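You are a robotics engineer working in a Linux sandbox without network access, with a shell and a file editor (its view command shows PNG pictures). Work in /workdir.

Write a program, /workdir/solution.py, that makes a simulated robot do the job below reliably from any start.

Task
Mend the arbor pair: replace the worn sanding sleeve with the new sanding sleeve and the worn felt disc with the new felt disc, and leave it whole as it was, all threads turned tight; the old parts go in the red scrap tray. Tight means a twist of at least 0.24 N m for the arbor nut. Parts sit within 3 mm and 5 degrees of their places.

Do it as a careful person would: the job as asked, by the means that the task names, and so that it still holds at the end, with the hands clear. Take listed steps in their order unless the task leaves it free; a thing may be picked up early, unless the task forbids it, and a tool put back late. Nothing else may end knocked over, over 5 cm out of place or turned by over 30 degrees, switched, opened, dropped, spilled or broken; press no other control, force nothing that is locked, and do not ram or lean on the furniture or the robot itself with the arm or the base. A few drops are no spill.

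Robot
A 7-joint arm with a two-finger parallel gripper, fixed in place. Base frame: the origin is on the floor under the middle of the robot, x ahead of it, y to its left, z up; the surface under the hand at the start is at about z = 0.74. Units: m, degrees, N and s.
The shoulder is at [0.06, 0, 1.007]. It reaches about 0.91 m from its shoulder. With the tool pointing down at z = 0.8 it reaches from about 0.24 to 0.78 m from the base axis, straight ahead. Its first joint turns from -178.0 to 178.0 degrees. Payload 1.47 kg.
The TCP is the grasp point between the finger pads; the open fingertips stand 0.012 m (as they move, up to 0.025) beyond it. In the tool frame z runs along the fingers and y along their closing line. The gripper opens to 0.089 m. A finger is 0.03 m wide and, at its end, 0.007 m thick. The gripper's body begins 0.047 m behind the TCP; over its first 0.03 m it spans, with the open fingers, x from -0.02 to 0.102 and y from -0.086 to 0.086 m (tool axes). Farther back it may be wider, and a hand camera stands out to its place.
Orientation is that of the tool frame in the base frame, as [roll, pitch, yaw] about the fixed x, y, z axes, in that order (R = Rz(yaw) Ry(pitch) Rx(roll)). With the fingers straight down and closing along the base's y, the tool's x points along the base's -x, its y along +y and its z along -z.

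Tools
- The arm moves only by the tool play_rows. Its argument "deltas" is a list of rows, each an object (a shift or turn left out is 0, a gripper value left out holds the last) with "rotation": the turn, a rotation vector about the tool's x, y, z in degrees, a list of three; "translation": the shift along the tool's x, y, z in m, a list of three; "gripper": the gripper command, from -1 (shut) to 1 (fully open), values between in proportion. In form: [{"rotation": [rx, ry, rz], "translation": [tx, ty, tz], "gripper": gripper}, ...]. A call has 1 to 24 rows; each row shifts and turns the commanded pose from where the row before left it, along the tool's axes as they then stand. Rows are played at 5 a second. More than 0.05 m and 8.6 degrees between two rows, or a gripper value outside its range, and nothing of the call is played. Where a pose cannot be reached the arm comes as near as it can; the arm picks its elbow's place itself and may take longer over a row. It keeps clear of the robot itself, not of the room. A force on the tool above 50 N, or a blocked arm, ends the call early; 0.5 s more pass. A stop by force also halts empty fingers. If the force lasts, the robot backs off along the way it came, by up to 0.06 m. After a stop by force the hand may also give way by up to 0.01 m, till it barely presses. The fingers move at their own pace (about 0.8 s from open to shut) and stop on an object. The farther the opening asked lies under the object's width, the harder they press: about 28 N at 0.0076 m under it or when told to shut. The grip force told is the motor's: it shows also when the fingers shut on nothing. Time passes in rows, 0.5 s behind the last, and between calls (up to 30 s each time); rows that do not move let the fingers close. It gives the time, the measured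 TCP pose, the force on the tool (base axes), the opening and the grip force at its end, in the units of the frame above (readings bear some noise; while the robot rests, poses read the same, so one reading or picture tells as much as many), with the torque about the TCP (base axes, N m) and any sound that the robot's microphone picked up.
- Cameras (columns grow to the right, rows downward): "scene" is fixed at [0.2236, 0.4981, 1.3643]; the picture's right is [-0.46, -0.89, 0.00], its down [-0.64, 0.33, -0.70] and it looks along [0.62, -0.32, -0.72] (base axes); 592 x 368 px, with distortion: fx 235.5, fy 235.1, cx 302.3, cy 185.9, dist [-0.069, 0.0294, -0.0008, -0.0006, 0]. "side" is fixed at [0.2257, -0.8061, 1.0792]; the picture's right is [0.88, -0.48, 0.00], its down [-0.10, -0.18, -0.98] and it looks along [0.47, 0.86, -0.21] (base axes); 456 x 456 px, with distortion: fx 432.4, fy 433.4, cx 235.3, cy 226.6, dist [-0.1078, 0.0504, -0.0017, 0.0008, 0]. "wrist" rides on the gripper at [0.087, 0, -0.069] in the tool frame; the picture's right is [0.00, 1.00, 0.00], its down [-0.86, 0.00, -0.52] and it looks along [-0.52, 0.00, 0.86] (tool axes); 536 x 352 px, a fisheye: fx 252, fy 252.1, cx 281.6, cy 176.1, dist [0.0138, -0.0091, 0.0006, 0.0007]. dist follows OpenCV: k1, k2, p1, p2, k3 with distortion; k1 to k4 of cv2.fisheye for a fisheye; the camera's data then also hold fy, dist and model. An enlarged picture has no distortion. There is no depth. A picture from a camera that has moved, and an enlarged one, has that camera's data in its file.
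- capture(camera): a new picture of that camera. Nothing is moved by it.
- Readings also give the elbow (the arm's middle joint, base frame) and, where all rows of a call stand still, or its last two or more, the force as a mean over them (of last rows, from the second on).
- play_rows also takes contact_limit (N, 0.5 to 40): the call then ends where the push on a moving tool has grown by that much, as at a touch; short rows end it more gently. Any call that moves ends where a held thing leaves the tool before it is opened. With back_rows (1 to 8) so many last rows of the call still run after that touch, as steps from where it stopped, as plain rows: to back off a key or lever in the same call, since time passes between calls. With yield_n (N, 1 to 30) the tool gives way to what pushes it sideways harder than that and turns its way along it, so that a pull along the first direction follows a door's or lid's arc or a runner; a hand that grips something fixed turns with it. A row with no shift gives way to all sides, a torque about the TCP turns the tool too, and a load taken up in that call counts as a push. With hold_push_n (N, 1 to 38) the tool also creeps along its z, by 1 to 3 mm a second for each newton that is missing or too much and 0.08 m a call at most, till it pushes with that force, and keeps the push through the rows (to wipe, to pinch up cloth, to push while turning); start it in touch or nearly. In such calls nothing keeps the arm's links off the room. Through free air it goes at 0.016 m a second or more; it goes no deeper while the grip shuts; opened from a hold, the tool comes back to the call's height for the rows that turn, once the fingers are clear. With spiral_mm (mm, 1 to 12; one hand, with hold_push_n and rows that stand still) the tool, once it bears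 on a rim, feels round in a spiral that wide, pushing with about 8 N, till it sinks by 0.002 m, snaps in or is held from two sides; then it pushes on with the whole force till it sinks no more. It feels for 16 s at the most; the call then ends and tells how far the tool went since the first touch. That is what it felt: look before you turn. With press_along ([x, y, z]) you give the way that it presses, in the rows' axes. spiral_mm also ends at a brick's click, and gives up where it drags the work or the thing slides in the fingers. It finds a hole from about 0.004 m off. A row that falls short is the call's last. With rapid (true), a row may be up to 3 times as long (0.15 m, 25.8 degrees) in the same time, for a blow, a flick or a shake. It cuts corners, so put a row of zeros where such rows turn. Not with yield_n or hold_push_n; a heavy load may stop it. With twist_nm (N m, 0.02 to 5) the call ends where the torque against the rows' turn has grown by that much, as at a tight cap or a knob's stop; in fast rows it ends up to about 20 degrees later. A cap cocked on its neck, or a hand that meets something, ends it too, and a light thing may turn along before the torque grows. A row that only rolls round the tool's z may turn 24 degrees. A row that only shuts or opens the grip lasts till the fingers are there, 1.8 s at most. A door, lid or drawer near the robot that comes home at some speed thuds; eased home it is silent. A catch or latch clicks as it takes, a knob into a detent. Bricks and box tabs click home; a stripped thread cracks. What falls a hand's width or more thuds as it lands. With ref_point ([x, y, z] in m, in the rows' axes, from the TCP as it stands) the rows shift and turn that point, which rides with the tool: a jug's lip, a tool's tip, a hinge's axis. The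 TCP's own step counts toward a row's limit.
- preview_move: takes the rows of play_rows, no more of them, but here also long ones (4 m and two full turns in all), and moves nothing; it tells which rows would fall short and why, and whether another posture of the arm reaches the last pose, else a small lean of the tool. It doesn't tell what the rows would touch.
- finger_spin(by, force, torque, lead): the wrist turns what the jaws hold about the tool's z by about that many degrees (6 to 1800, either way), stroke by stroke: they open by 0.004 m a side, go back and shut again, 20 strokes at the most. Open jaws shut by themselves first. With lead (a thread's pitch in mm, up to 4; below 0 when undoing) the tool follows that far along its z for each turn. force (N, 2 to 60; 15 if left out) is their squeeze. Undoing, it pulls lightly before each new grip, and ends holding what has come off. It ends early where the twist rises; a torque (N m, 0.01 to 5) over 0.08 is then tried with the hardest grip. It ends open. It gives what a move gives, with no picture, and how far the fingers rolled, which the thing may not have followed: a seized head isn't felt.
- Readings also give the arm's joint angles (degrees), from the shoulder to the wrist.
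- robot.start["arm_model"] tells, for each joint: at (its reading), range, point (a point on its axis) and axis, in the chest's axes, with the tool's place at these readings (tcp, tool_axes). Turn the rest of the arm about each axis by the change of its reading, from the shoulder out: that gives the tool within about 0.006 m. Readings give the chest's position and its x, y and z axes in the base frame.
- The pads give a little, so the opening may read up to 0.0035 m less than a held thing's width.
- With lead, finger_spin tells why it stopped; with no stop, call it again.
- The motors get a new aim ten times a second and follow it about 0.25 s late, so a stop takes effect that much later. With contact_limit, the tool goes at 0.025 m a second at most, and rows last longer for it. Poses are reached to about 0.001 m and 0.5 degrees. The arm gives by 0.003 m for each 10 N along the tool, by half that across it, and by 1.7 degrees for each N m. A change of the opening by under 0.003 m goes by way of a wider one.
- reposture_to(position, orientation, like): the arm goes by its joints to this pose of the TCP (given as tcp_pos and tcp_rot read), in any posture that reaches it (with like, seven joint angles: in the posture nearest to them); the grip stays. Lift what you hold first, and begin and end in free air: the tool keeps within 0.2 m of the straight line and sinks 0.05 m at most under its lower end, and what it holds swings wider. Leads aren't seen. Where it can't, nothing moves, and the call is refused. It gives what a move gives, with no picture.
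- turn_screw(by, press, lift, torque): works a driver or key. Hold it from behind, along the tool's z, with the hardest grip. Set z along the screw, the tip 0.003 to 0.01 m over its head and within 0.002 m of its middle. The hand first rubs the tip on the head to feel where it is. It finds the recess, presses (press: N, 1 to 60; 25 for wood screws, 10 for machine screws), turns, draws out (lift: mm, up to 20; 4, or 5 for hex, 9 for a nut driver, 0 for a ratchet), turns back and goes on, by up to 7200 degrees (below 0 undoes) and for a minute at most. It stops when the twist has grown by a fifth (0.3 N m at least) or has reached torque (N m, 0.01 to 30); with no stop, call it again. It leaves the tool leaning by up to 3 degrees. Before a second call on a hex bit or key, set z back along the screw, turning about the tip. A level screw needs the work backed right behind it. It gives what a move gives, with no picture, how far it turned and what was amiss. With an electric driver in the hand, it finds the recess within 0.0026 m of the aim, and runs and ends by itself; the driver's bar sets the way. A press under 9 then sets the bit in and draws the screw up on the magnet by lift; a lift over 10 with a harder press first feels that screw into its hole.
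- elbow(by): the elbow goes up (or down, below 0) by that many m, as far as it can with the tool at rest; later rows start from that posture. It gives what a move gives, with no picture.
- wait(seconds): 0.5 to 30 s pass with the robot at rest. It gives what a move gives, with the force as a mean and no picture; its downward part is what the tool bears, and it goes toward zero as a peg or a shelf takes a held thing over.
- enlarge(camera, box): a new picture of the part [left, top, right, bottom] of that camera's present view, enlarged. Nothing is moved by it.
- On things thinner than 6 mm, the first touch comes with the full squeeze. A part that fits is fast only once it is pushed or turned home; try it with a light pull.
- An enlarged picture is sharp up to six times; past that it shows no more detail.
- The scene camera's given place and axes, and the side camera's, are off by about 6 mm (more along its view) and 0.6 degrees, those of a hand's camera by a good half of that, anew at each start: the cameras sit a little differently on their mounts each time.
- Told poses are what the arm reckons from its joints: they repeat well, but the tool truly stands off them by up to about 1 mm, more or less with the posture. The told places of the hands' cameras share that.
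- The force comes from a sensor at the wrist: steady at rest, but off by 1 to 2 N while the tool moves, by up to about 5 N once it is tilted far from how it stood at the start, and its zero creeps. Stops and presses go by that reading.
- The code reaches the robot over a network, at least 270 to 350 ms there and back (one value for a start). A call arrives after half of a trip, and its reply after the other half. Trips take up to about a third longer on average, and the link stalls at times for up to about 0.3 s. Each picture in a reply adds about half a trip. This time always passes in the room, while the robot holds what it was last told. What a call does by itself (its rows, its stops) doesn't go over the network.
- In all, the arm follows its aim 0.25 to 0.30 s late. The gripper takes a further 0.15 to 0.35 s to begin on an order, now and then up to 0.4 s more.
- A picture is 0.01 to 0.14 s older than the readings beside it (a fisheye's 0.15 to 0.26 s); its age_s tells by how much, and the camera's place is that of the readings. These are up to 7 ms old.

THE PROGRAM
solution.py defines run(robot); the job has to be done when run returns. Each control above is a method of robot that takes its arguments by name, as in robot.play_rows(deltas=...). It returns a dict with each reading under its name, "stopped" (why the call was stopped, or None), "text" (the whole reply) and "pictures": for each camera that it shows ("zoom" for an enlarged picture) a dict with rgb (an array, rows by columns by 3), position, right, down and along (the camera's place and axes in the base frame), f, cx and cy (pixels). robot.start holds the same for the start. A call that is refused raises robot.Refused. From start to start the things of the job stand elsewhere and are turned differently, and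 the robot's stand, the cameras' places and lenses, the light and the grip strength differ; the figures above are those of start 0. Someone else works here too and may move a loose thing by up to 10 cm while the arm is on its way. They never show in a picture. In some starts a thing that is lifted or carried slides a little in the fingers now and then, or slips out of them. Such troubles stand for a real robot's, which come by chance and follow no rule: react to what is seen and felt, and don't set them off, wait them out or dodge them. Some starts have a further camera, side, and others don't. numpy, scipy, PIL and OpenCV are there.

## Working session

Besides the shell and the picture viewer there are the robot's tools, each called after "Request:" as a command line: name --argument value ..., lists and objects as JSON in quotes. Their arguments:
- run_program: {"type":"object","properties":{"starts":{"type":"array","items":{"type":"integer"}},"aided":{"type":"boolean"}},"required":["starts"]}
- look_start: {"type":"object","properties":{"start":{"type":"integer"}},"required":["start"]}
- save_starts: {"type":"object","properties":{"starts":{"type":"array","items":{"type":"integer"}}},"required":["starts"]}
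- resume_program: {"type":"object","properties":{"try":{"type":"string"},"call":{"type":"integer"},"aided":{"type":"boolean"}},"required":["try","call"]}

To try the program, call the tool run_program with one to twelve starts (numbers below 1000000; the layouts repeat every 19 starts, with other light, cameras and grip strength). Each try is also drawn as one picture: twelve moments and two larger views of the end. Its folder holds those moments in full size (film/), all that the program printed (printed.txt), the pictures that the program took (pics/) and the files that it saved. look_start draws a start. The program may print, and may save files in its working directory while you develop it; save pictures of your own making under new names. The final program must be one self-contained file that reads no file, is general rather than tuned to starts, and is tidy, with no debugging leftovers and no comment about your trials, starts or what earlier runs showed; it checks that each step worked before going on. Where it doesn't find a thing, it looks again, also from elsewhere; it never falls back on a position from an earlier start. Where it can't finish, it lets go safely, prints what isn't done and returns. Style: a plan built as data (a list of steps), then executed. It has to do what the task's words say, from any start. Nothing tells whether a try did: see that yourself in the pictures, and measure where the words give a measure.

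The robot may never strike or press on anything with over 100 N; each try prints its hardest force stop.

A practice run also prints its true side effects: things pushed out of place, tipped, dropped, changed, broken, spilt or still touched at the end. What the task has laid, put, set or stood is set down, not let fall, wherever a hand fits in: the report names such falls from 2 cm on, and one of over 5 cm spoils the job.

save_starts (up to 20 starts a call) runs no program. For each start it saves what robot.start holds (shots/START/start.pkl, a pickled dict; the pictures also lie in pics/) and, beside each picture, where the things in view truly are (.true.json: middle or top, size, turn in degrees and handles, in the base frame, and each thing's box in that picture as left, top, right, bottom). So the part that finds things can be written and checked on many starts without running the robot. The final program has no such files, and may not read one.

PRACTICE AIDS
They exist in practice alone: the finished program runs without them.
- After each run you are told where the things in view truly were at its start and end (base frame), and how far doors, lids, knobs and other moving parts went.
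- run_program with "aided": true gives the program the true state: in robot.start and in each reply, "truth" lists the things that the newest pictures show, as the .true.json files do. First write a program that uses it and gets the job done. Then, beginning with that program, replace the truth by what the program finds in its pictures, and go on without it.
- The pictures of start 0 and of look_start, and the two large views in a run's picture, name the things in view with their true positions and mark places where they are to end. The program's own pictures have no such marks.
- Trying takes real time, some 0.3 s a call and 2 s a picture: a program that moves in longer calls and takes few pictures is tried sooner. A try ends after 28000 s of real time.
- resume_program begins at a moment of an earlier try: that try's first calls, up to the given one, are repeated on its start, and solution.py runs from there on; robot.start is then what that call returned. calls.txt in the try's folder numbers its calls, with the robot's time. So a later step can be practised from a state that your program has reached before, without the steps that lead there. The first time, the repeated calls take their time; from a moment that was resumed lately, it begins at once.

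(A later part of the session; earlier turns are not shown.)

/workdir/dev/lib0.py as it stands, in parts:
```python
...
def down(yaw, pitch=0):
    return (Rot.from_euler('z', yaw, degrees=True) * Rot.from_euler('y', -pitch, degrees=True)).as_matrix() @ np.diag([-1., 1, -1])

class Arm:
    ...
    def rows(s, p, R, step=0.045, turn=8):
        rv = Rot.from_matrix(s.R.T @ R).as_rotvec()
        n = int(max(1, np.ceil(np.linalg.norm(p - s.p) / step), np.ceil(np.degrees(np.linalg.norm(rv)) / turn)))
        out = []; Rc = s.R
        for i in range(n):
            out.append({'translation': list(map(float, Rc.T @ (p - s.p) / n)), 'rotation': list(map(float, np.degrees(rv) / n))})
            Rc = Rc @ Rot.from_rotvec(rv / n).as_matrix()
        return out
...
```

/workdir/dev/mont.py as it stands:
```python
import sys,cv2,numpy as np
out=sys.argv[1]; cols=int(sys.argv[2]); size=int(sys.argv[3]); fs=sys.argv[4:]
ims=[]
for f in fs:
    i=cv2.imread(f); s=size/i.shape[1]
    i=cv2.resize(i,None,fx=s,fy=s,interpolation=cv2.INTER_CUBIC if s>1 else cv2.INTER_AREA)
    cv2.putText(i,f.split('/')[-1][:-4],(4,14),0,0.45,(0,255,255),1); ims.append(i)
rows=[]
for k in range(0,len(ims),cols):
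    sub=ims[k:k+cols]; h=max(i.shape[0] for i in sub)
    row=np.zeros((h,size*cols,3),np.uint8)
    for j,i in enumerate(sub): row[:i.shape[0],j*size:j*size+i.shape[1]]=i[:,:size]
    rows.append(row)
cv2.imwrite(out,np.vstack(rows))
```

View /workdir/dev/m.png

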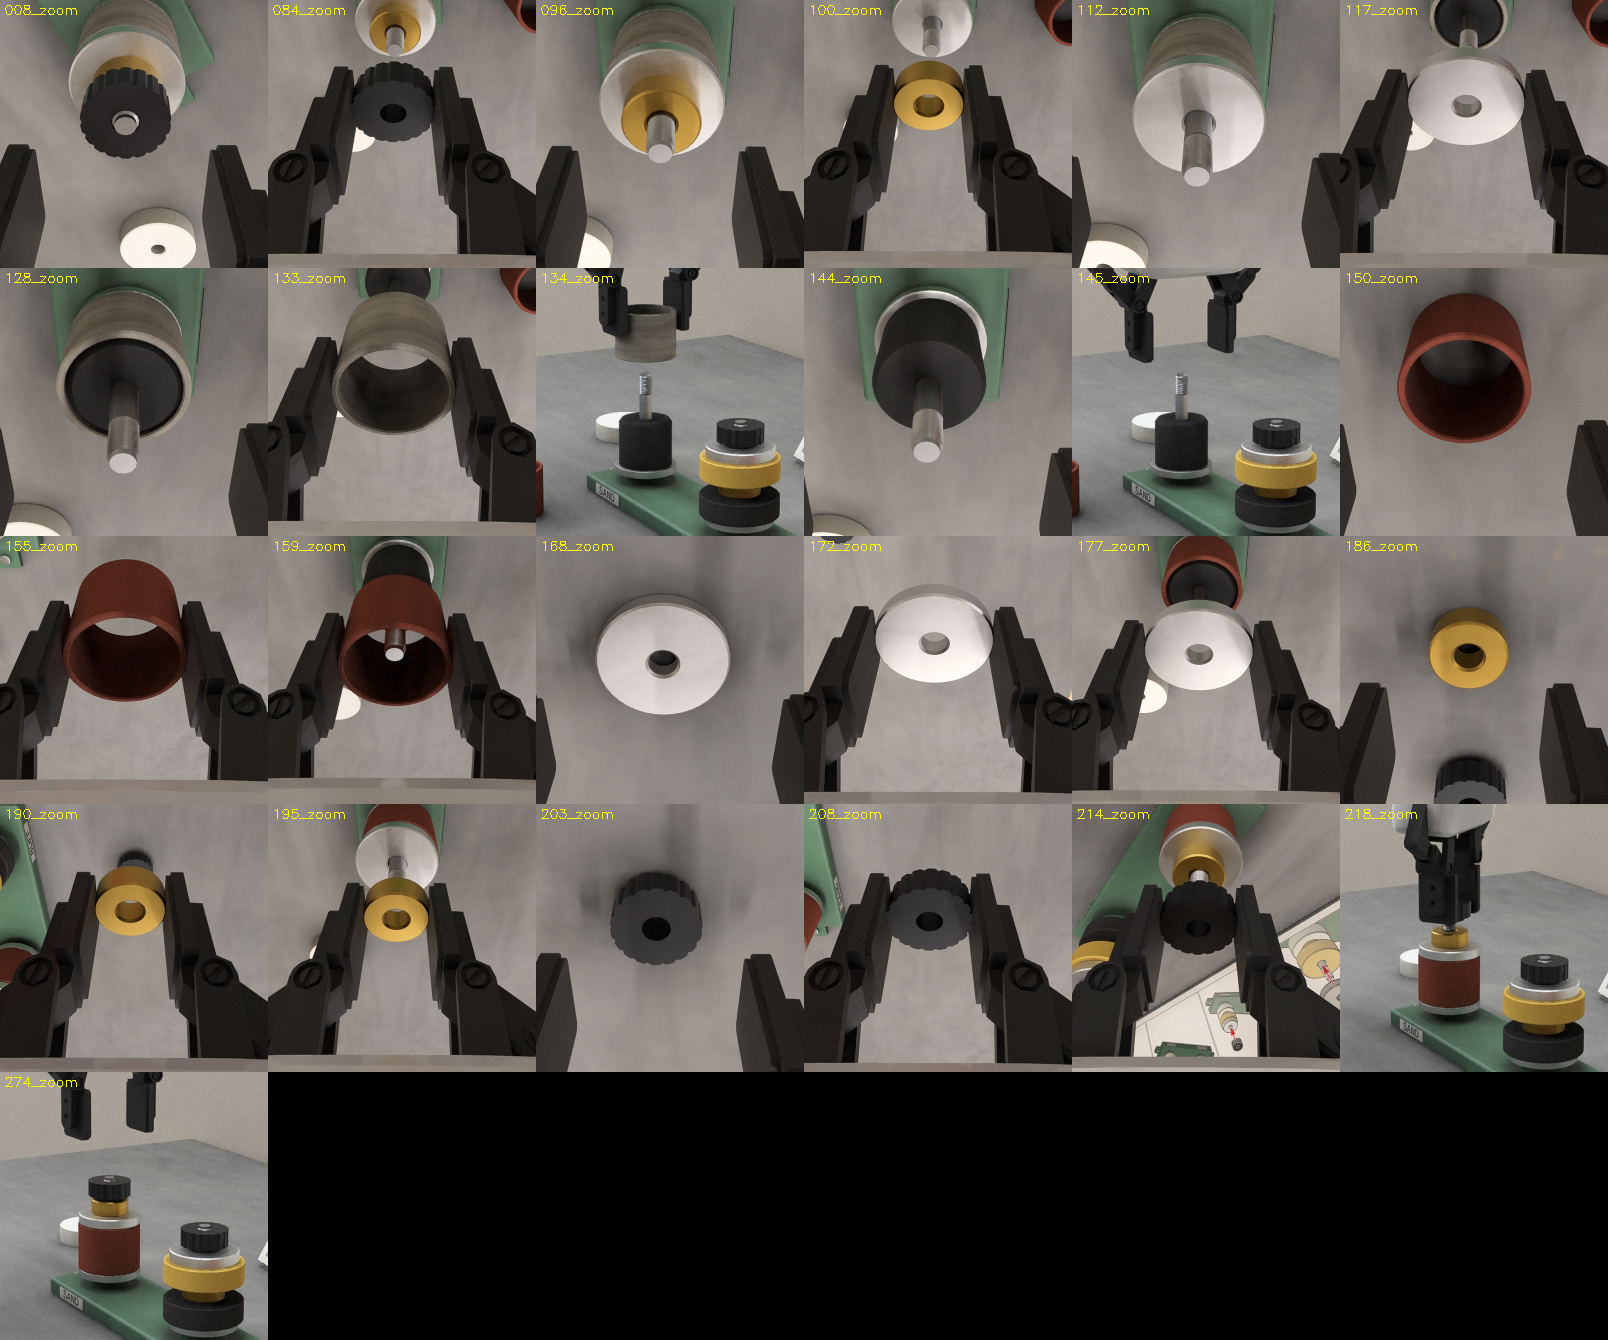

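```bash
cd /workdir; python3 dev/mont.py dev/m.png 4 420 $(for s in 1 3 5 15; do ls runs/007_start$s/pics/*wrist.png | sed -n 2,5p; done); python3 - <<'E'
import pickle,json,glob,numpy as np
for n in range(19):
    T={}
    for f in glob.glob(f'shots/{n}/pics/*.true.json'):
        for x in json.load(open(f))['things']:
            k=x['name']+(str(x['centre'][2]) if x['name'] in('arbor nut',) else '')
            T[k]=x
    def c(k): 
        x=T.get(k); 
        return None if x is None else (x.get('centre') or x.get('top'))[:2]+[x.get('yaw')]
    print(n,'S',c('arbor nut0.833'),'B',c('arbor nut0.827'),'sl',c('new sanding sleeve'),'d',c('new felt disc'),'tray',c('arbor scrap'),[ (k,c(k)) for k in T if 'leaf' in k or 'sheet' in k or 'card' in k or 'guide' in k])
print(T.keys())
E
```

```text
0 S [0.71, 0.08, -90.0] B [0.71, -0.06, -90.0] sl [0.598, 0.095, -89.0] d [0.779, 0.243, 67.0] tray [0.693, -0.288, -98.0] []
1 S [0.56, -0.02, -90.0] B [0.56, -0.16, -90.0] sl [0.408, 0.263, -8.0] d [0.63, 0.085, 84.0] tray [0.468, -0.33, -67.0] []
2 S [0.71, 0.03, -90.0] B [0.71, -0.11, -90.0] sl [0.759, 0.349, 169.0] d [0.519, 0.036, -5.0] tray [0.638, -0.267, -115.0] []
3 S [0.523, -0.41, -135.0] B [0.424, -0.509, -135.0] sl [0.474, -0.252, 148.0] d [0.649, -0.44, -102.0] tray [0.339, -0.669, -118.0] []
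4 S [0.488, -0.446, -135.0] B [0.389, -0.545, -135.0] sl [0.686, -0.426, 177.0] d [0.587, -0.475, 9.0] tray [0.275, -0.669, -119.0] []
5 S [0.56, 0.08, -90.0] B [0.56, -0.06, -90.0] sl [0.447, 0.009, -62.0] d [0.525, 0.282, -93.0] tray [0.463, -0.25, -82.0] []
6 S [0.56, 0.08, -90.0] B [0.56, -0.06, -90.0] sl [0.602, 0.21, 13.0] d [0.743, 0.37, -65.0] tray [0.516, -0.251, -89.0] []
7 S [0.452, -0.481, -135.0] B [0.353, -0.58, -135.0] sl [0.571, -0.432, -81.0] d [0.362, -0.46, 47.0] tray [0.203, -0.68, -127.0] []
8 S [0.56, 0.08, -90.0] B [0.56, -0.06, -90.0] sl [0.587, 0.33, -112.0] d [0.607, 0.2, 24.0] tray [0.623, -0.21, -120.0] []
9 S [0.56, 0.08, -90.0] B [0.56, -0.06, -90.0] sl [0.568, 0.247, 141.0] d [0.447, 0.052, -75.0] tray [0.614, -0.225, -83.0] []
10 S [0.488, -0.375, -135.0] B [0.389, -0.474, -135.0] sl [0.59, -0.303, 171.0] d [0.574, -0.178, -100.0] tray [0.21, -0.555, -109.0] []
11 S [0.488, -0.375, -135.0] B [0.389, -0.474, -135.0] sl [0.338, -0.357, 50.0] d [0.586, -0.294, 25.0] tray [0.251, -0.66, -132.0] []
12 S [0.56, -0.17, -90.0] B [0.56, -0.31, -90.0] sl [0.747, 0.009, -153.0] d [0.566, -0.018, -109.0] tray [0.456, -0.483, -68.0] []
13 S [0.56, 0.08, -90.0] B [0.56, -0.06, -90.0] sl [0.409, 0.253, 36.0] d [0.468, 0.351, 71.0] tray [0.482, -0.238, -114.0] []
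14 S [0.56, -0.17, -90.0] B [0.56, -0.31, -90.0] sl [0.734, 0.057, -169.0] d [0.383, 0.156, -77.0] tray [0.47, -0.476, -110.0] []
15 S [0.523, -0.481, -135.0] B [0.424, -0.58, -135.0] sl [0.728, -0.388, -171.0] d [0.528, -0.31, -40.0] tray [0.224, -0.709, -104.0] []
16 S [0.56, 0.08, -90.0] B [0.56, -0.06, -90.0] sl [0.602, 0.246, 17.0] d [0.522, 0.344, 94.0] tray [0.622, -0.266, -102.0] []
17 S [0.488, -0.446, -135.0] B [0.389, -0.545, -135.0] sl [0.564, -0.543, 110.0] d [0.686, -0.294, -77.0] tray [0.24, -0.729, -134.0] []
18 S [0.523, -0.41, -135.0] B [0.424, -0.509, -135.0] sl [0.324, -0.409, -89.0] d [0.525, -0.535, -63.0] tray [0.312, -0.626, -139.0] []
dict_keys(['new sanding sleeve', 'new felt disc', 'waxed felt disc', 'flange', 'brass spacer', 'arbor nut0.833', 'arbor nut0.827', 'worn sanding sleeve', 'worn felt disc', 'arbor scrap', 'red scrap tray'])
```

View /workdir/dev/m.png

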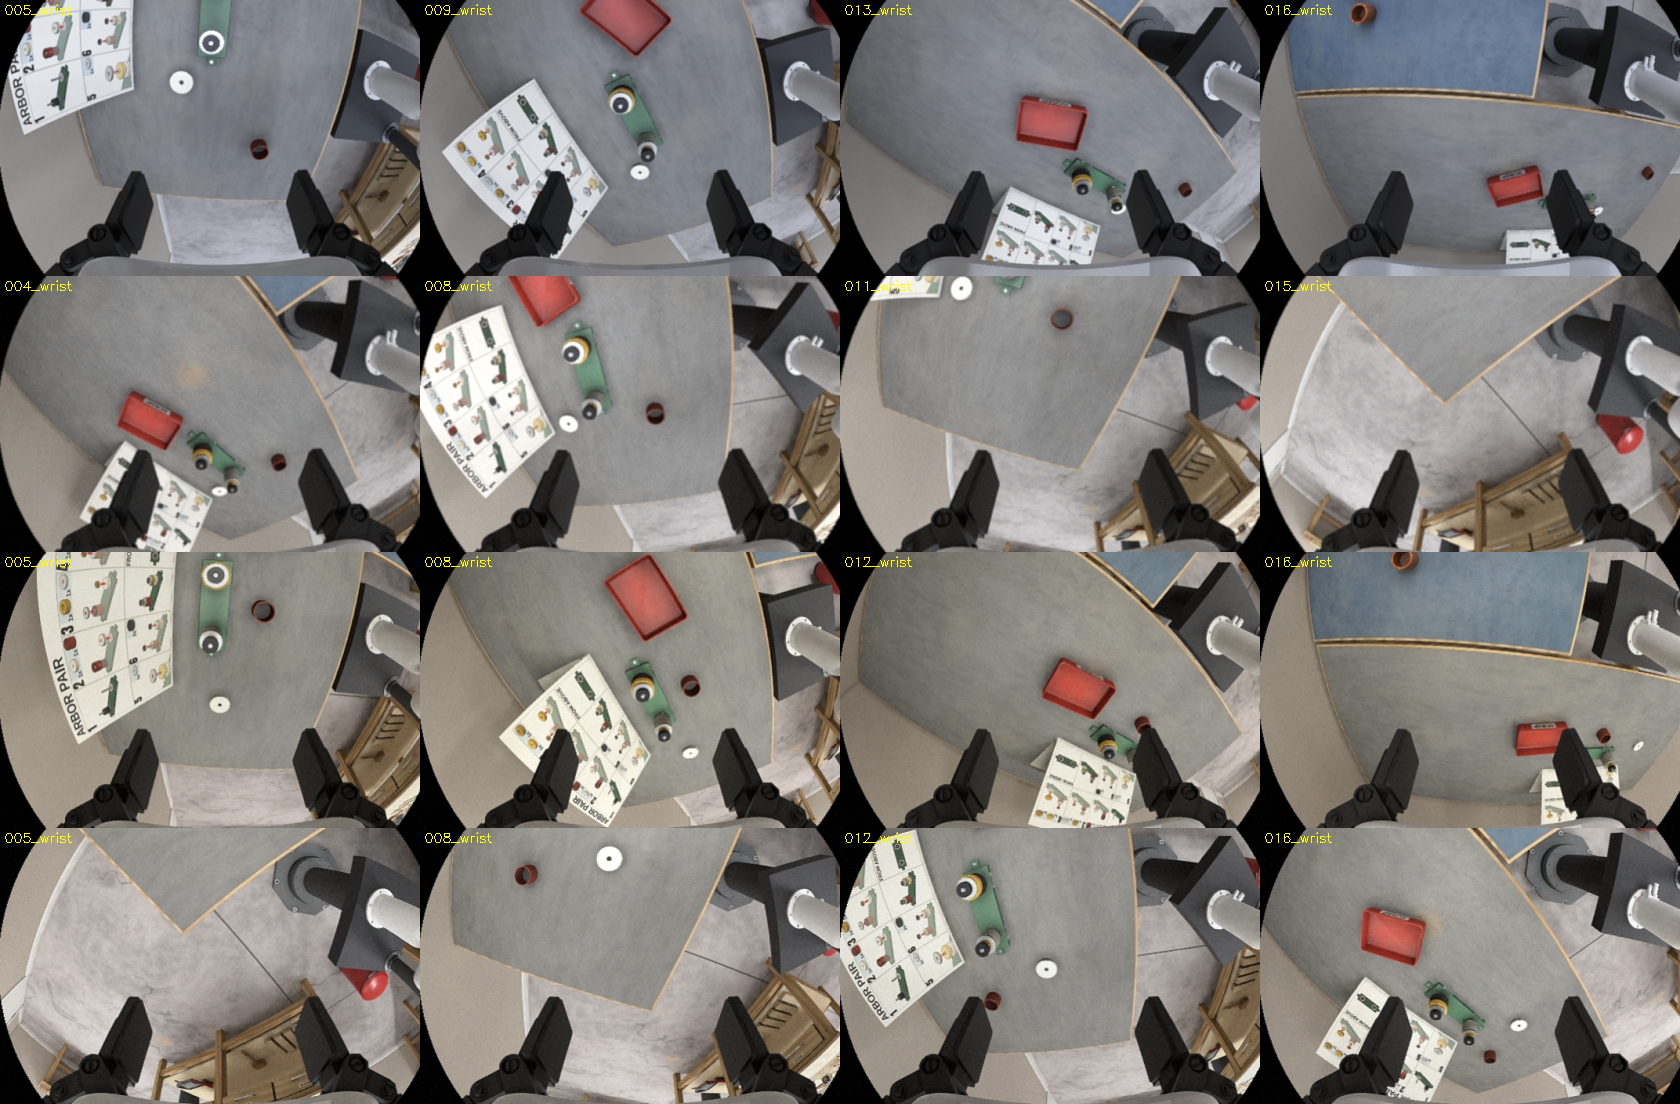

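```bash
cd /workdir; cat runs/006_start0/pics/168_zoom.json; echo; python3 - <<'E'
import pickle,numpy as np
d=pickle.load(open('runs/007_start3/log.pkl','rb'))
for k,v in d['T'].items(): print(k,{a:b for a,b in v.items() if a not in('box','name')})
e=d['log'][1]; print({k:v for k,v in e['pic'].items() if k!='rgb'}); print(e['reading'])
s=pickle.load(open('shots/0/start.pkl','rb')); print(s.keys()); print(s['arm_model'])
E
sed -n 1,12p runs/006_start0/calls.txt | cut -c1-200; grep -rh -i "leaflet" runs/008_start*/ --include=*.txt | head -3 | cut -c1-250; cat shots/3/pics/000_scene.true.json | tr '{' '\n' | cut -c1-150 | tail -4
```

```text
{"position": [0.4987, -0.1165, 0.8719], "right": [-1.0, -0.0036, 0.0037], "down": [-0.0012, 0.8577, 0.5141], "along": [-0.005, 0.5141, -0.8577], "f": 841.8, "cx": 279.6, "cy": 207.6, "age_s": 0.17}
new sanding sleeve {'centre': [0.474, -0.252, 0.759], 'size': [0.05, 0.05, 0.038], 'yaw': 148.0, 'tilt': 0, 'foot_top_z': [0.74, 0.778]}
new felt disc {'centre': [0.649, -0.44, 0.748], 'size': [0.058, 0.058, 0.016], 'yaw': -102.0, 'tilt': 0, 'foot_top_z': [0.74, 0.756]}
waxed felt disc {'centre': [0.424, -0.509, 0.804], 'size': [0.058, 0.058, 0.016], 'yaw': -135.0, 'tilt': 0, 'foot_top_z': [0.796, 0.812]}
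flange0.81 {'centre': [0.523, -0.41, 0.81], 'size': [0.05, 0.05, 0.008], 'yaw': -135.0, 'tilt': 0, 'foot_top_z': [0.806, 0.814]}
brass spacer0.82 {'centre': [0.523, -0.41, 0.82], 'size': [0.03, 0.03, 0.012], 'yaw': -135.0, 'tilt': 0, 'foot_top_z': [0.814, 0.826]}
flange0.816 {'centre': [0.424, -0.509, 0.816], 'size': [0.05, 0.05, 0.008], 'yaw': -135.0, 'tilt': 0, 'foot_top_z': [0.812, 0.82]}
arbor nut0.833 {'centre': [0.523, -0.41, 0.833], 'size': [0.034, 0.034, 0.015], 'yaw': -135.0, 'tilt': 0, 'foot_top_z': [0.826, 0.841]}
arbor nut0.827 {'centre': [0.424, -0.509, 0.827], 'size': [0.034, 0.034, 0.015], 'yaw': -135.0, 'tilt': 0, 'foot_top_z': [0.82, 0.835]}
worn sanding sleeve {'centre': [0.523, -0.41, 0.787], 'size': [0.05, 0.05, 0.038], 'yaw': -135.0, 'tilt': 0, 'foot_top_z': [0.768, 0.806]}
worn felt disc {'centre': [0.424, -0.509, 0.776], 'size': [0.058, 0.058, 0.016], 'yaw': -135.0, 'tilt': 0, 'foot_top_z': [0.768, 0.784]}
arbor scrap {'top': [0.339, -0.669, 0.744], 'size': [0.164, 0.114], 'yaw': -118.0}
leaflet {'centre': [0.648, -0.683, 0.873], 'size': [0.42, 0.193, 0.265], 'yaw': -132.0, 'tilt': 0, 'foot_top_z': [0.74, 1.005]}
red scrap tray {'centre': [0.339, -0.669, 0.76], 'size': [0.17, 0.12, 0.04], 'yaw': -118.0, 'tilt': 0, 'foot_top_z': [0.74, 0.78]}
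{'position': array([ 0.264 , -0.4423,  1.2203]), 'right': array([-0.5711,  0.8209,  0.0021]), 'down': array([0.7022, 0.4871, 0.5194]), 'along': array([ 0.4253,  0.2981, -0.8545]), 'f': 252.0, 'cx': 281.6, 'cy': 176.1, 'fy': 252.1, 'dist': array([ 0.0138, -0.0091,  0.0006,  0.0007]), 'model': 'fisheye', 'age_s': 0.235}
{'stopped': None, 'time': 7.8, 'tcp_pos': [0.3353, -0.3924, 1.1521], 'tcp_rot': [179.9, 0.1, -145.1], 'wrist_force': [0.2, -0.1, -0.1], 'mean force': [0.01, -0.08, 0.0], 'torque': [0.01, 0.02, -0.01], 'grip_width': 0.0888, 'finger_force': 0.1, 'joint angles': [-69.7, 3.2, 15.4, 82.8, -0.7, 94.3, 90.8], 'elbow': [0.096, -0.0581, 1.2971], "joints allow a turn about the tool's z of": [80.0, -260.0], 'chest position': [-0.0, -0.0, 1.0071], 'chest axes': [[1.0, 0.0, 0.0], [0.0, 1.0, 0.0], [0.0, 0.0, 1.0]]}
dict_keys(['stopped', 'text', 'time', 'tcp_pos', 'tcp_rot', 'wrist_force', 'torque', 'grip_width', 'finger_force', 'joint angles', 'elbow', 'chest position', 'chest axes', 'pictures', 'arm_model'])
{'at': [76.54, -50.86, -46.33, 121.91, -34.44, 96.94, -141.59], 'range': [[-175.0, 175.0], [-116.0, 118.0], [-175.0, 175.0], [-3.0, 181.0], [-175.0, 175.0], [-95.0, 178.0], [-175.0, 175.0]], 'point': [[0.06, 0.0, 0.0], [0.06, 0.0, 0.0], [0.0071, -0.221, 0.1849], [0.0494, -0.2076, 0.2131], [0.3372, -0.0359, 0.318], [0.3372, -0.0359, 0.318], [0.3968, 0.0112, 0.221]], 'axis': [[0.0, 0.0, 1.0], [-0.9725, 0.2328, 0.0], [-0.1805, -0.7543, 0.6312], [-0.5653, 0.6047, 0.561], [0.7787, 0.6156, 0.1211], [-0.6201, 0.7845, -0.0003], [0.0004, -0.0001, -1.0]], 'slides': [False, False, False, False, False, False, False], 'tcp': [0.3969, 0.0112, 0.0712], 'tool_axes': [[-1.0, 0.0014, -0.0004], [0.0014, 1.0, -0.0001], [0.0004, -0.0001, -1.0]]}
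1 5.5 s reposture_to
2 7.2 s play_rows
3 9.2 s play_rows
4 10.9 s play_rows
5 12.2 s play_rows
6 12.5 s enlarge
7 14.7 s play_rows
8 17.0 s play_rows
9 18.9 s play_rows
10 20.1 s play_rows
11 21.2 s play_rows
12 22.4 s play_rows
"name": "arbor nut", "centre": [0.424, -0.509, 0.827], "size": [0.034, 0.034, 0.015], "yaw": -135.0, "tilt": 0, "foot_top_z": [0.82, 0.835], "box": [2
"name": "worn sanding sleeve", "centre": [0.523, -0.41, 0.787], "size": [0.05, 0.05, 0.038], "yaw": -135.0, "tilt": 0, "foot_top_z": [0.768, 0.806], "
"name": "worn felt disc", "centre": [0.424, -0.509, 0.776], "size": [0.058, 0.058, 0.016], "yaw": -135.0, "tilt": 0, "foot_top_z": [0.768, 0.784], "bo
"name": "arbor scrap", "top": [0.339, -0.669, 0.744], "size": [0.164, 0.114], "yaw": -118.0}]}
```

```bash
mkdir -p /workdir/dev/src && cd /workdir/dev/src && cat > a_head.py <<'E'
"""Mend the arbor pair: swap the worn sanding sleeve and the worn felt disc for the new ones.

The hand camera surveys the bench and measures both arbors.  A plan (a list of steps) then strips
each arbor down to its worn part, lays that in the scrap tray and rebuilds the stack.  Every part
is looked at before it is gripped, in the hand, and after it is put down.
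Units are metres, degrees and newtons, in the robot's base frame unless said otherwise.
"""
from collections import namedtuple

import cv2
import numpy as np
from scipy.spatial.transform import Rotation

# ---------------------------------------------------------------------------------- the job

# hold: how far over the part's underside the fingertips grip it.
Shape = namedtuple("Shape", "radius height bore bevel hold")
NUT = Shape(0.0167, 0.015, 0.0052, 0.0003, 0.0015)
SPACER = Shape(0.015, 0.012, 0.0058, 0.0007, 0.0015)
FLANGE = Shape(0.025, 0.008, 0.0058, 0.0007, 0.0015)
SLEEVE = Shape(0.025, 0.038, 0.0222, 0.0007, 0.020)
DISC = Shape(0.029, 0.016, 0.0058, 0.0010, 0.006)

# Each stack from the bottom up, as (name, shape, colour); the lowest part is the worn one.
STACKS = {
    "sand": [("worn sanding sleeve", SLEEVE, "dull"), ("flange", FLANGE, "silver"),
             ("brass spacer", SPACER, "yellow"), ("arbor nut", NUT, "black")],
    "buff": [("worn felt disc", DISC, "black"), ("brass spacer", SPACER, "yellow"),
             ("waxed felt disc", DISC, "yellow"), ("flange", FLANGE, "silver"),
             ("arbor nut", NUT, "black")],
}
SPARES = {"sand": ("new sanding sleeve", SLEEVE, "red"), "buff": ("new felt disc", DISC, "white")}

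STACK_FOOT = 0.028          # underside of each stack, over the table
SHAFT_PROUD = 0.001         # the shaft's tip stands this far out of a tight nut
ARBOR_SPACING = 0.14
THREAD_PITCH = 0.0015
TWIST_NEEDED = 0.24
PLATE_SIZE = (0.21, 0.06, 0.016)
TRAY_SIZE = (0.17, 0.12, 0.04)
TRAY_WALL = 0.003
TRAY_FLOOR = 0.004
LEAFLET_SIZE = (0.42, 0.193, 0.265)

# ---------------------------------------------------------------------------------- the robot

TABLE_GUESS = 0.74
SHOULDER = np.array([0.06, 0.0, 1.007])
MAX_OPENING = 0.0887
CAMERA_AT = np.array([0.087, 0.0, -0.069])
UP = np.array([0.0, 0.0, 1.0])


class Lost(Exception):
    """A part is not where it should be; it has to be looked for and taken anew."""


class GiveUp(Exception):
    """The job cannot be carried on."""


def unit(v):
    return v / np.maximum(np.linalg.norm(v, axis=-1, keepdims=True), 1e-12)


def heading(degrees):
    return np.array([np.cos(np.radians(degrees)), np.sin(np.radians(degrees))])


def bearing(v):
    return float(np.degrees(np.arctan2(v[1], v[0])))


def azimuth(point):
    return bearing(np.asarray(point)[:2] - SHOULDER[:2])


def apart(a, b):
    """Horizontal distance."""
    return float(np.hypot(a[0] - b[0], a[1] - b[1]))


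def at_height(xy, z):
    return np.array([xy[0], xy[1], z], float)


def slant(axis):
    """Angle between an axis and the vertical."""
    return float(np.degrees(np.arccos(min(1.0, abs(axis[2])))))


def grid(reach, step):
    """Offsets (n, 2) that fill a disc."""
    ticks = np.arange(-round(reach / step), round(reach / step) + 1) * step
    offsets = np.stack(np.meshgrid(ticks, ticks), -1).reshape(-1, 2)
    return offsets[np.hypot(*offsets.T) <= reach + 1e-9]


def tip_length(opening):
    """How far the fingertips stand beyond the TCP at this opening."""
    return float(np.interp(opening, [0, 0.029, 0.036, 0.05, 0.058, 0.0666, MAX_OPENING],
                           [0.0245, 0.0251, 0.0246, 0.0231, 0.0216, 0.0195, 0.0123]))


E
cat > b_vision.py <<'E'
# ---------------------------------------------------------------------------------- pictures

class View:
    """A picture of the hand camera, with the hand's pose and the mount's measured error."""

    def __init__(self, picture, tcp, tool, opening, mount):
        self.rgb = picture["rgb"].astype(np.float32)
        self.tcp, self.tool, self.opening = tcp, tool, opening
        told = np.array([picture["right"], picture["down"], picture["along"]], float).T
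        self.axes = Rotation.from_rotvec(tool @ mount[3:]).as_matrix() @ told
        self.eye = np.array(picture["position"], float) + tool @ mount[:3]
        self.focal = np.array([picture["f"], picture.get("fy", picture["f"])])
        self.centre = np.array([picture["cx"], picture["cy"]])
        self.fisheye = picture["dist"][:4] if picture.get("model") == "fisheye" else None
        self.tensors = {}

    def project(self, points):
        q = (points - self.eye) @ self.axes
        if self.fisheye is None:
            scale = 1 / np.maximum(q[..., 2], 1e-3)
        else:
            off = np.maximum(np.hypot(q[..., 0], q[..., 1]), 1e-9)
            angle = np.arctan2(off, q[..., 2])
            scale = angle * np.polyval([*self.fisheye[::-1], 1], angle ** 2) / off
        return q[..., :2] * scale[..., None] * self.focal + self.centre

    def pixel_size(self, point):
        """What one pixel spans at that point."""
        ray = point - self.eye
        depth = ray @ self.axes[:, 2] if self.fisheye is None else np.linalg.norm(ray)
        return max(depth, 0.03) / self.focal[0]

    def sees(self, points, pixels):
        """Which points lie in the picture and are not hidden by the hand."""
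        size = np.array(self.rgb.shape[1::-1])
        seen = np.all((pixels > 2) & (pixels < size - 3), -1)
        if self.fisheye is not None:
            seen &= np.linalg.norm(pixels - self.centre, axis=-1) < 1.04 * self.focal[0]
        eye = (self.eye - self.tcp) @ self.tool
        ray = (points - self.eye) @ self.tool
        for x in (0.016, 0.0, -0.016):
            share = (x - eye[0]) / np.minimum(ray[..., 0], -1e-6)
            y, z = eye[1] + share * ray[..., 1], eye[2] + share * ray[..., 2]
            outward = np.abs(y) - self.opening / 2
            depth = tip_length(self.opening) + 0.002 - z
            finger = (depth > 0) & (outward > -0.001) & (outward < 0.013 + 0.5 * depth)
            seen &= ~((share < 1) & (finger | (z < -0.036)))
        return seen

    @staticmethod
    def sample(image, pixels):
        flat = pixels.reshape(-1, 2).astype(np.float32)
        padded = np.vstack([flat, np.zeros((-len(flat) % 1024, 2), np.float32)]).reshape(-1, 1024, 2)
        values = cv2.remap(image, padded, None, cv2.INTER_LINEAR, borderMode=cv2.BORDER_REPLICATE)
        return values.reshape(-1, 3)[:len(flat)].reshape(*pixels.shape[:-1], 3)

    def colours(self, points):
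        """The colours at these points, and which of them are in sight."""
        pixels = self.project(points)
        return self.sample(self.rgb, pixels), self.sees(points, pixels)

    def edge_strength(self, pixels, normals, blur):
        """How much the colour steps across (and not along) a line through each pixel."""
        if blur not in self.tensors:
            smooth = cv2.GaussianBlur(np.log(self.rgb + 25), (0, 0), blur)
            gx, gy = (2.5 * blur * g for g in np.gradient(smooth, axis=(1, 0)))
            self.tensors[blur] = np.dstack([(gx * gx).sum(2), (gx * gy).sum(2), (gy * gy).sum(2)])
        xx, xy, yy = np.moveaxis(self.sample(self.tensors[blur].astype(np.float32), pixels), -1, 0)
        nx, ny = normals[..., 0], normals[..., 1]
        across = np.maximum(xx * nx * nx + 2 * xy * nx * ny + yy * ny * ny, 0)
        along = np.maximum(xx + yy - across, 0)
        return np.maximum(np.sqrt(across) - 1.5 * np.sqrt(along), 0)

    def trace(self, points, tangents):
        """A contour in the picture: its pixels, their normals, and which are in sight."""
        pixels = self.project(points)
        along = unit(self.project(points + 1e-4 * tangents) - pixels)
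        return pixels, along[..., ::-1] * [1, -1], self.sees(points, pixels)


def has_colour(tint, colour):
    """Which tints (colours divided by the table's grey) are of the named colour."""
    r, g, b = tint[..., 0], tint[..., 1], tint[..., 2]
    high, low = tint.max(-1), tint.min(-1)
    plain = high < 1.3 * low + 0.05
    if colour == "green":
        return (g > 1.15 * r) & (g > 1.05 * b) & (g > 0.3)
    if colour == "red":
        return (r > 1.45 * g) & (r > 1.45 * b) & (g < 1.35 * b + 0.05) & (r > 0.25)
    if colour == "yellow":
        return (r > 1.5 * b) & (g > 1.3 * b) & (r > 0.6) & (r > g)
    limits = {"white": (1.3, 9), "silver": (0.8, 9), "dull": (0.45, 1.6), "table": (0.66, 1.24),
              "black": (0, 0.72)}[colour]
    if colour == "table":
        plain = high < 1.17 * low
    return plain & (low > limits[0]) & (high < limits[1])


def ring_contour(shape, centres, axes, eye):
    """Points and tangents (n, m, 3) of the edges that a ring-shaped part shows to the eye."""
    sight = eye - centres
    axes = axes * np.where((sight * axes).sum(-1, keepdims=True) < 0, -1, 1)
    sideways = sight - (sight * axes).sum(-1, keepdims=True) * axes
    near = unit(sideways + 1e-9 * np.array([1.0, 0.7, 0.0]))[:, None]
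    across, axes = np.cross(axes[:, None], near), axes[:, None]
    limb = np.arccos(np.clip(shape.radius / np.linalg.norm(sideways, axis=-1).clip(1e-6), 0, 0.98))
    limb = limb[:, None]
    rim, top = shape.radius - 0.4 * shape.bevel, shape.height / 2 - 0.4 * shape.bevel
    full = np.linspace(0, 2 * np.pi, 48, endpoint=False)[None]
    flank = np.linspace(-0.7, 0.7, max(2, round(shape.height / 0.005)))[None] * top
    edges = [(rim, full, top, True), (shape.bore, full[:, ::2], shape.height / 2, True),
             (rim, limb * np.linspace(-0.95, 0.95, 20), -top + (0.003 if shape is NUT else 0), True),
             (shape.radius, limb, flank, False), (shape.radius, -limb, flank, False)]
    points, tangents = [], []
    for radius, angle, height, curved in edges:
        cos, sin = np.cos(angle)[..., None], np.sin(angle)[..., None]
        spot = centres[:, None] + radius * (cos * near + sin * across) + np.asarray(height)[..., None] * axes
        points.append(spot)
        tangents.append(np.broadcast_to(cos * across - sin * near if curved else axes, spot.shape))
    return np.concatenate(points, 1), np.concatenate(tangents, 1)


def contour_score(view, contour, tolerance):
    """For each pose of a contour, the share of it (0 to 1) that runs along edges in the picture."""
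    points, tangents = contour
    pixels, normals, seen = view.trace(points, tangents)
    blur = max(0.7, round(tolerance / view.pixel_size(points.reshape(-1, 3).mean(0)), 1))
    strength = view.edge_strength(pixels, normals, blur)
    found = seen * strength / (strength + 0.08)
    return found.sum(1) / np.maximum(seen.sum(1), 0.75 * seen.shape[1])


def refine(view, contour_of, start, spread, reach=0.002):
    """Pull a contour's parameters onto the picture's edges; spread is how far each may be off."""
    start, spread = np.array(start, float), np.array(spread, float)
    change = np.zeros(len(start))
    trials = np.vstack([np.zeros(len(start)), 0.01 * np.eye(len(start))])
    for window in reach * np.array([1, 1, 0.6, 0.6, 0.4, 0.4, 0.3]):
        points, tangents = contour_of(start + spread * (change + trials))
        pixels, normals, seen = view.trace(points, tangents)
        size = view.pixel_size(points[0].mean(0))
        offsets = np.linspace(-1, 1, 41) * max(2 * window / size, 2.5)
        probes = pixels[0][:, None] + offsets[:, None] * normals[0][:, None]
        strength = view.edge_strength(probes, normals[0][:, None], max(0.8, round(0.0002 / size, 1)))
        peak = np.zeros_like(strength)
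        peak[:, 1:-1] = (strength[:, 1:-1] >= strength[:, :-2]) & (strength[:, 1:-1] > strength[:, 2:])
        merit = peak * strength / (strength + 0.25) * np.exp(-2 * (offsets / offsets[-1]) ** 2)
        miss = offsets[merit.argmax(1)]
        noise = max(0.0004 / size, 0.6)
        weight = seen[0] * merit.max(1) / noise ** 2 / (1 + (2 * miss / offsets[-1]) ** 2)
        slopes = ((pixels[1:] - pixels[0]) * normals[0]).sum(-1).T / 0.01
        normal = slopes.T @ (slopes * weight[:, None]) + np.eye(len(start))
        change += np.linalg.solve(normal, slopes.T @ (weight * miss) - change)
    return start + spread * change


Fit = namedtuple("Fit", "centre axis score")


def fit_ring(view, shape, centres, axes, shift, lean, frame=np.eye(3), step=0.001):
    """The best of the given poses of a part, refined by about shift (3) and lean (2) in that frame."""
    centres = np.atleast_2d(centres)
    axes = np.broadcast_to(axes, centres.shape)
    scores = np.concatenate([
        contour_score(view, ring_contour(shape, centres[i:i + 1500], axes[i:i + 1500], view.eye), 0.6 * step)
        for i in range(0, len(centres), 1500)])
    best = int(scores.argmax())

    def poses(params):
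        turn = Rotation.from_rotvec(np.radians(params[:, 3:]) @ frame[:, :2].T)
        return centres[best] + params[:, :3] @ frame.T, turn.apply(axes[best].copy())

    params = refine(view, lambda p: ring_contour(shape, *poses(p), view.eye), np.zeros(5),
                    [*shift, *lean], max(step, 0.0012))
    centre, axis = poses(params[None])
    score = contour_score(view, ring_contour(shape, centre, axis, view.eye), 0.0004)[0]
    return Fit(centre[0], axis[0], float(score))


def fit_upright(view, shape, centre, reach, step=0.001, rise=1e-5):
    """A part that stands upright within reach of the given centre."""
    centres = centre + np.pad(grid(reach, step), ((0, 0), (0, 1)))
    return fit_ring(view, shape, centres, UP, (0.003, 0.003, rise), (1e-3, 1e-3), step=step)


E
cat > /workdir/dev/vt.py <<'E'
import sys,json,pickle,glob,time
for f in ('a_head','b_vision'): exec(open(f'/workdir/dev/src/{f}.py').read())
def pic_of(png):
    p=json.load(open(png[:-4]+'.json')); p['rgb']=cv2.imread(png)[...,::-1].copy(); return p
def view_of(p,opening,mount=np.zeros(6)):
    A=np.array([p['right'],p['down'],p['along']],float).T
    M=np.array([[0,1,0],[-0.856,0,-0.517],[-0.517,0,0.856]]).T
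    R=A@M.T; t=np.array(p['position'])-R@[0.0868,0,-0.0686]
    return View(p,t,R,opening,mount)
def draw(view,contours,scale=1,txt=''):
    im=np.ascontiguousarray(view.rgb[...,::-1]).astype(np.uint8); im=cv2.resize(im,None,fx=scale,fy=scale,interpolation=cv2.INTER_CUBIC)
    for c in contours:
        px,n,s=view.trace(*c)
        for q,ok in zip(px[0],s[0]): cv2.circle(im,tuple(int(round(((v+.5)*scale-.5)*8)) for v in q),10,(0,255,0) if ok else (0,0,255),-1,cv2.LINE_AA,3)
    cv2.putText(im,txt,(4,16),0,0.5,(0,255,255),1); return im
def ring(view,shape,f): return ring_contour(shape,f.centre[None],f.axis[None],view.eye)
def sheet(ims,cols,size,out='/workdir/dev/m.png'):
    ims=[cv2.resize(i,(size,int(size*i.shape[0]/i.shape[1])),interpolation=cv2.INTER_AREA) for i in ims]; rows=[]
    for k in range(0,len(ims),cols):
        sub=ims[k:k+cols]; row=np.zeros((max(i.shape[0] for i in sub),size*cols,3),np.uint8)
        for j,i in enumerate(sub): row[:i.shape[0],j*size:(j+1)*size]=i
        rows.append(row)
    cv2.imwrite(out,np.vstack(rows))
np.set_printoptions(suppress=True,precision=2,linewidth=160)
E
cd /workdir && cat > dev/t1.py <<'E'
exec(open('/workdir/dev/vt.py').read())
ims=[]
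def P(n): return pic_of(f'runs/006_start0/pics/{n:03d}_zoom.png')
for n,sh,c,w in [(8,NUT,[.71,.08,.8335],.05),(96,SPACER,[.71,.08,.82],.046),(112,FLANGE,[.71,.08,.81],.066),(128,SLEEVE,[.71,.08,.787],.066),(150,SLEEVE,[.598,.095,.759],.066),(168,FLANGE,[.5,-.03,.744],.066),(186,SPACER,[.58,-.11,.746],.046),(203,NUT,[.58,-.03,.7475],.05)]:
    v=view_of(P(n),w); t=time.time(); f=fit_upright(v,sh,np.array(c),0.012,rise=0.004); print(n,(f.centre-c)*1000,round(f.score,2),round(time.time()-t,2)); ims.append(draw(v,[ring(v,sh,f)],txt=str(n)))
for n,sh in [(84,NUT),(100,SPACER),(117,FLANGE),(133,SLEEVE),(155,SLEEVE),(172,FLANGE),(190,SPACER),(214,NUT)]:
    v=view_of(P(n),2*sh.radius); z=tip_length(2*sh.radius)+sh.hold-sh.height/2
    g=grid(0.008,0.001); cs=v.tcp+np.c_[g[:,0],0*g[:,0],z+g[:,1]]@v.tool.T
    f=fit_ring(v,sh,cs,v.tool[:,2],(.003,.003,.003),(.5,4),v.tool); print(n,((f.centre-v.tcp)@v.tool-[0,0,z])*1000,np.degrees(f.axis@v.tool)[:2],round(f.score,2)); ims.append(draw(v,[ring(v,sh,f)],txt=str(n)))
sheet(ims,4,420)
E
python3 dev/t1.py
```

```text
8 [ 1.87 -3.38 -2.38] 0.76 0.13
96 [ 2.97 -1.21 -4.23] 0.67 0.11
112 [ 3.17 -0.82 -5.05] 0.69 0.1
128 [ 3.44 -0.6  -4.25] 0.67 0.1
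150 [ 3.45 -0.07 -5.19] 0.89 0.12
168 [ 2.56  1.08 -5.3 ] 0.83 0.1
186 [ 2.21 -0.9  -5.46] 0.83 0.1
203 [ 3.1  -2.31 -1.6 ] 0.81 0.09
84 [ 6.75 -0.7  -1.75] [ 2.58 -0.  ] 0.36
100 [ 8.1  -1.24 -3.43] [4.94 0.08] 0.47
117 [ 1.74 -2.1   1.39] [ 3.   -0.05] 0.5
133 [-2.61 -0.87  6.94] [ 1.92 -0.03] 0.46
155 [-3.25 -0.96  4.4 ] [ 0.96 -0.04] 0.49
172 [ 5.51 -0.9  -2.54] [ 4.76 -0.05] 0.44
190 [ 9.47 -1.21 -3.98] [5.5  0.03] 0.46
214 [-2.11 -1.29  6.43] [0.03 0.04] 0.28
```

View /workdir/dev/m.png

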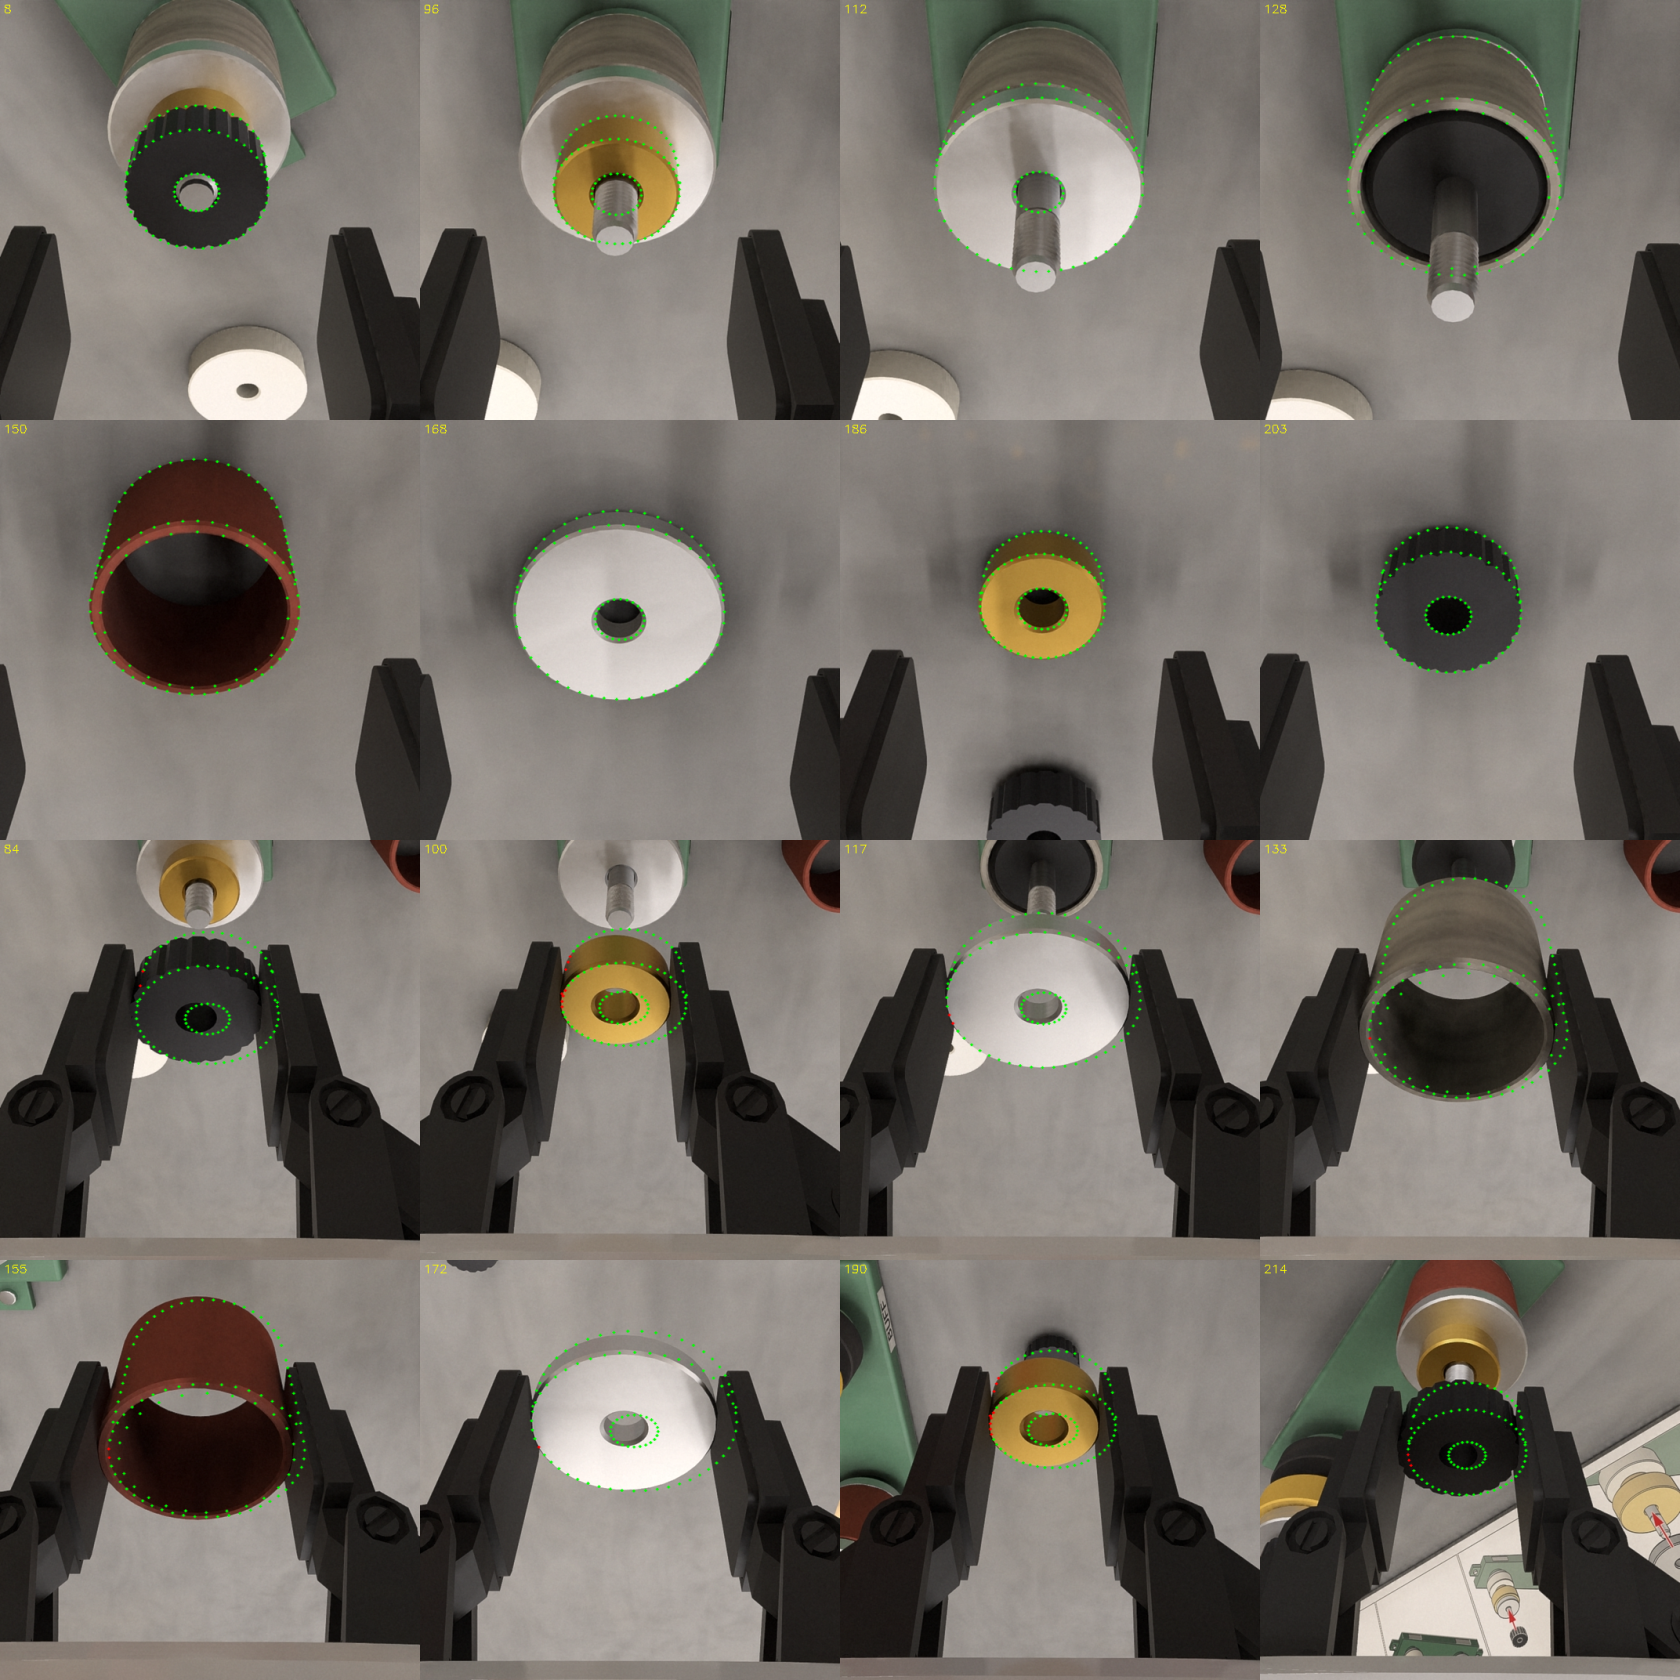

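```bash
cd /workdir && sed -i 's/NUT = Shape(0.0167/NUT = Shape(0.0170/' dev/src/a_head.py && sed -i 's/view_of(P(n),w)/view_of(P(n),w,M)/; s/view_of(P(n),2\*sh.radius)/view_of(P(n),2*sh.radius,M)/; s/^ims=\[\]/ims=[]; M=np.array([-.0005,.0032,-.005,0,0,0])/; s/sheet(ims,4,420)/sheet(ims[8:],4,400)/' dev/t1.py && python3 dev/t1.py
```

```text
8 [ 0.15 -0.05  0.32] 0.77 0.1
96 [-0.21 -0.46  0.49] 0.67 0.08
112 [-0.02 -0.17 -0.23] 0.69 0.08
128 [ 0.29  0.59 -0.83] 0.65 0.09
150 [ 0.26  0.53 -0.33] 0.89 0.09
168 [-0.64  1.72 -0.46] 0.83 0.08
186 [-0.97 -0.12 -0.86] 0.84 0.08
203 [-0.03 -0.37  1.25] 0.81 0.09
84 [-1.   -0.46  0.49] [-0.    0.03] 0.73
100 [-1.05 -0.34  0.3 ] [ 2.33 -0.02] 0.75
117 [-3.61 -0.4   1.41] [ 0.4  -0.11] 0.64
133 [-2.97 -0.52  2.24] [0.1  0.02] 0.73
155 [-2.56 -0.49 -0.86] [-0.03 -0.07] 0.76
172 [-2.94 -0.11  1.36] [-0.67 -0.49] 0.77
190 [-0.39 -0.4   0.38] [ 2.59 -0.02] 0.74
214 [-0.34 -0.45 -0.58] [-0.01  0.12] 0.66
```

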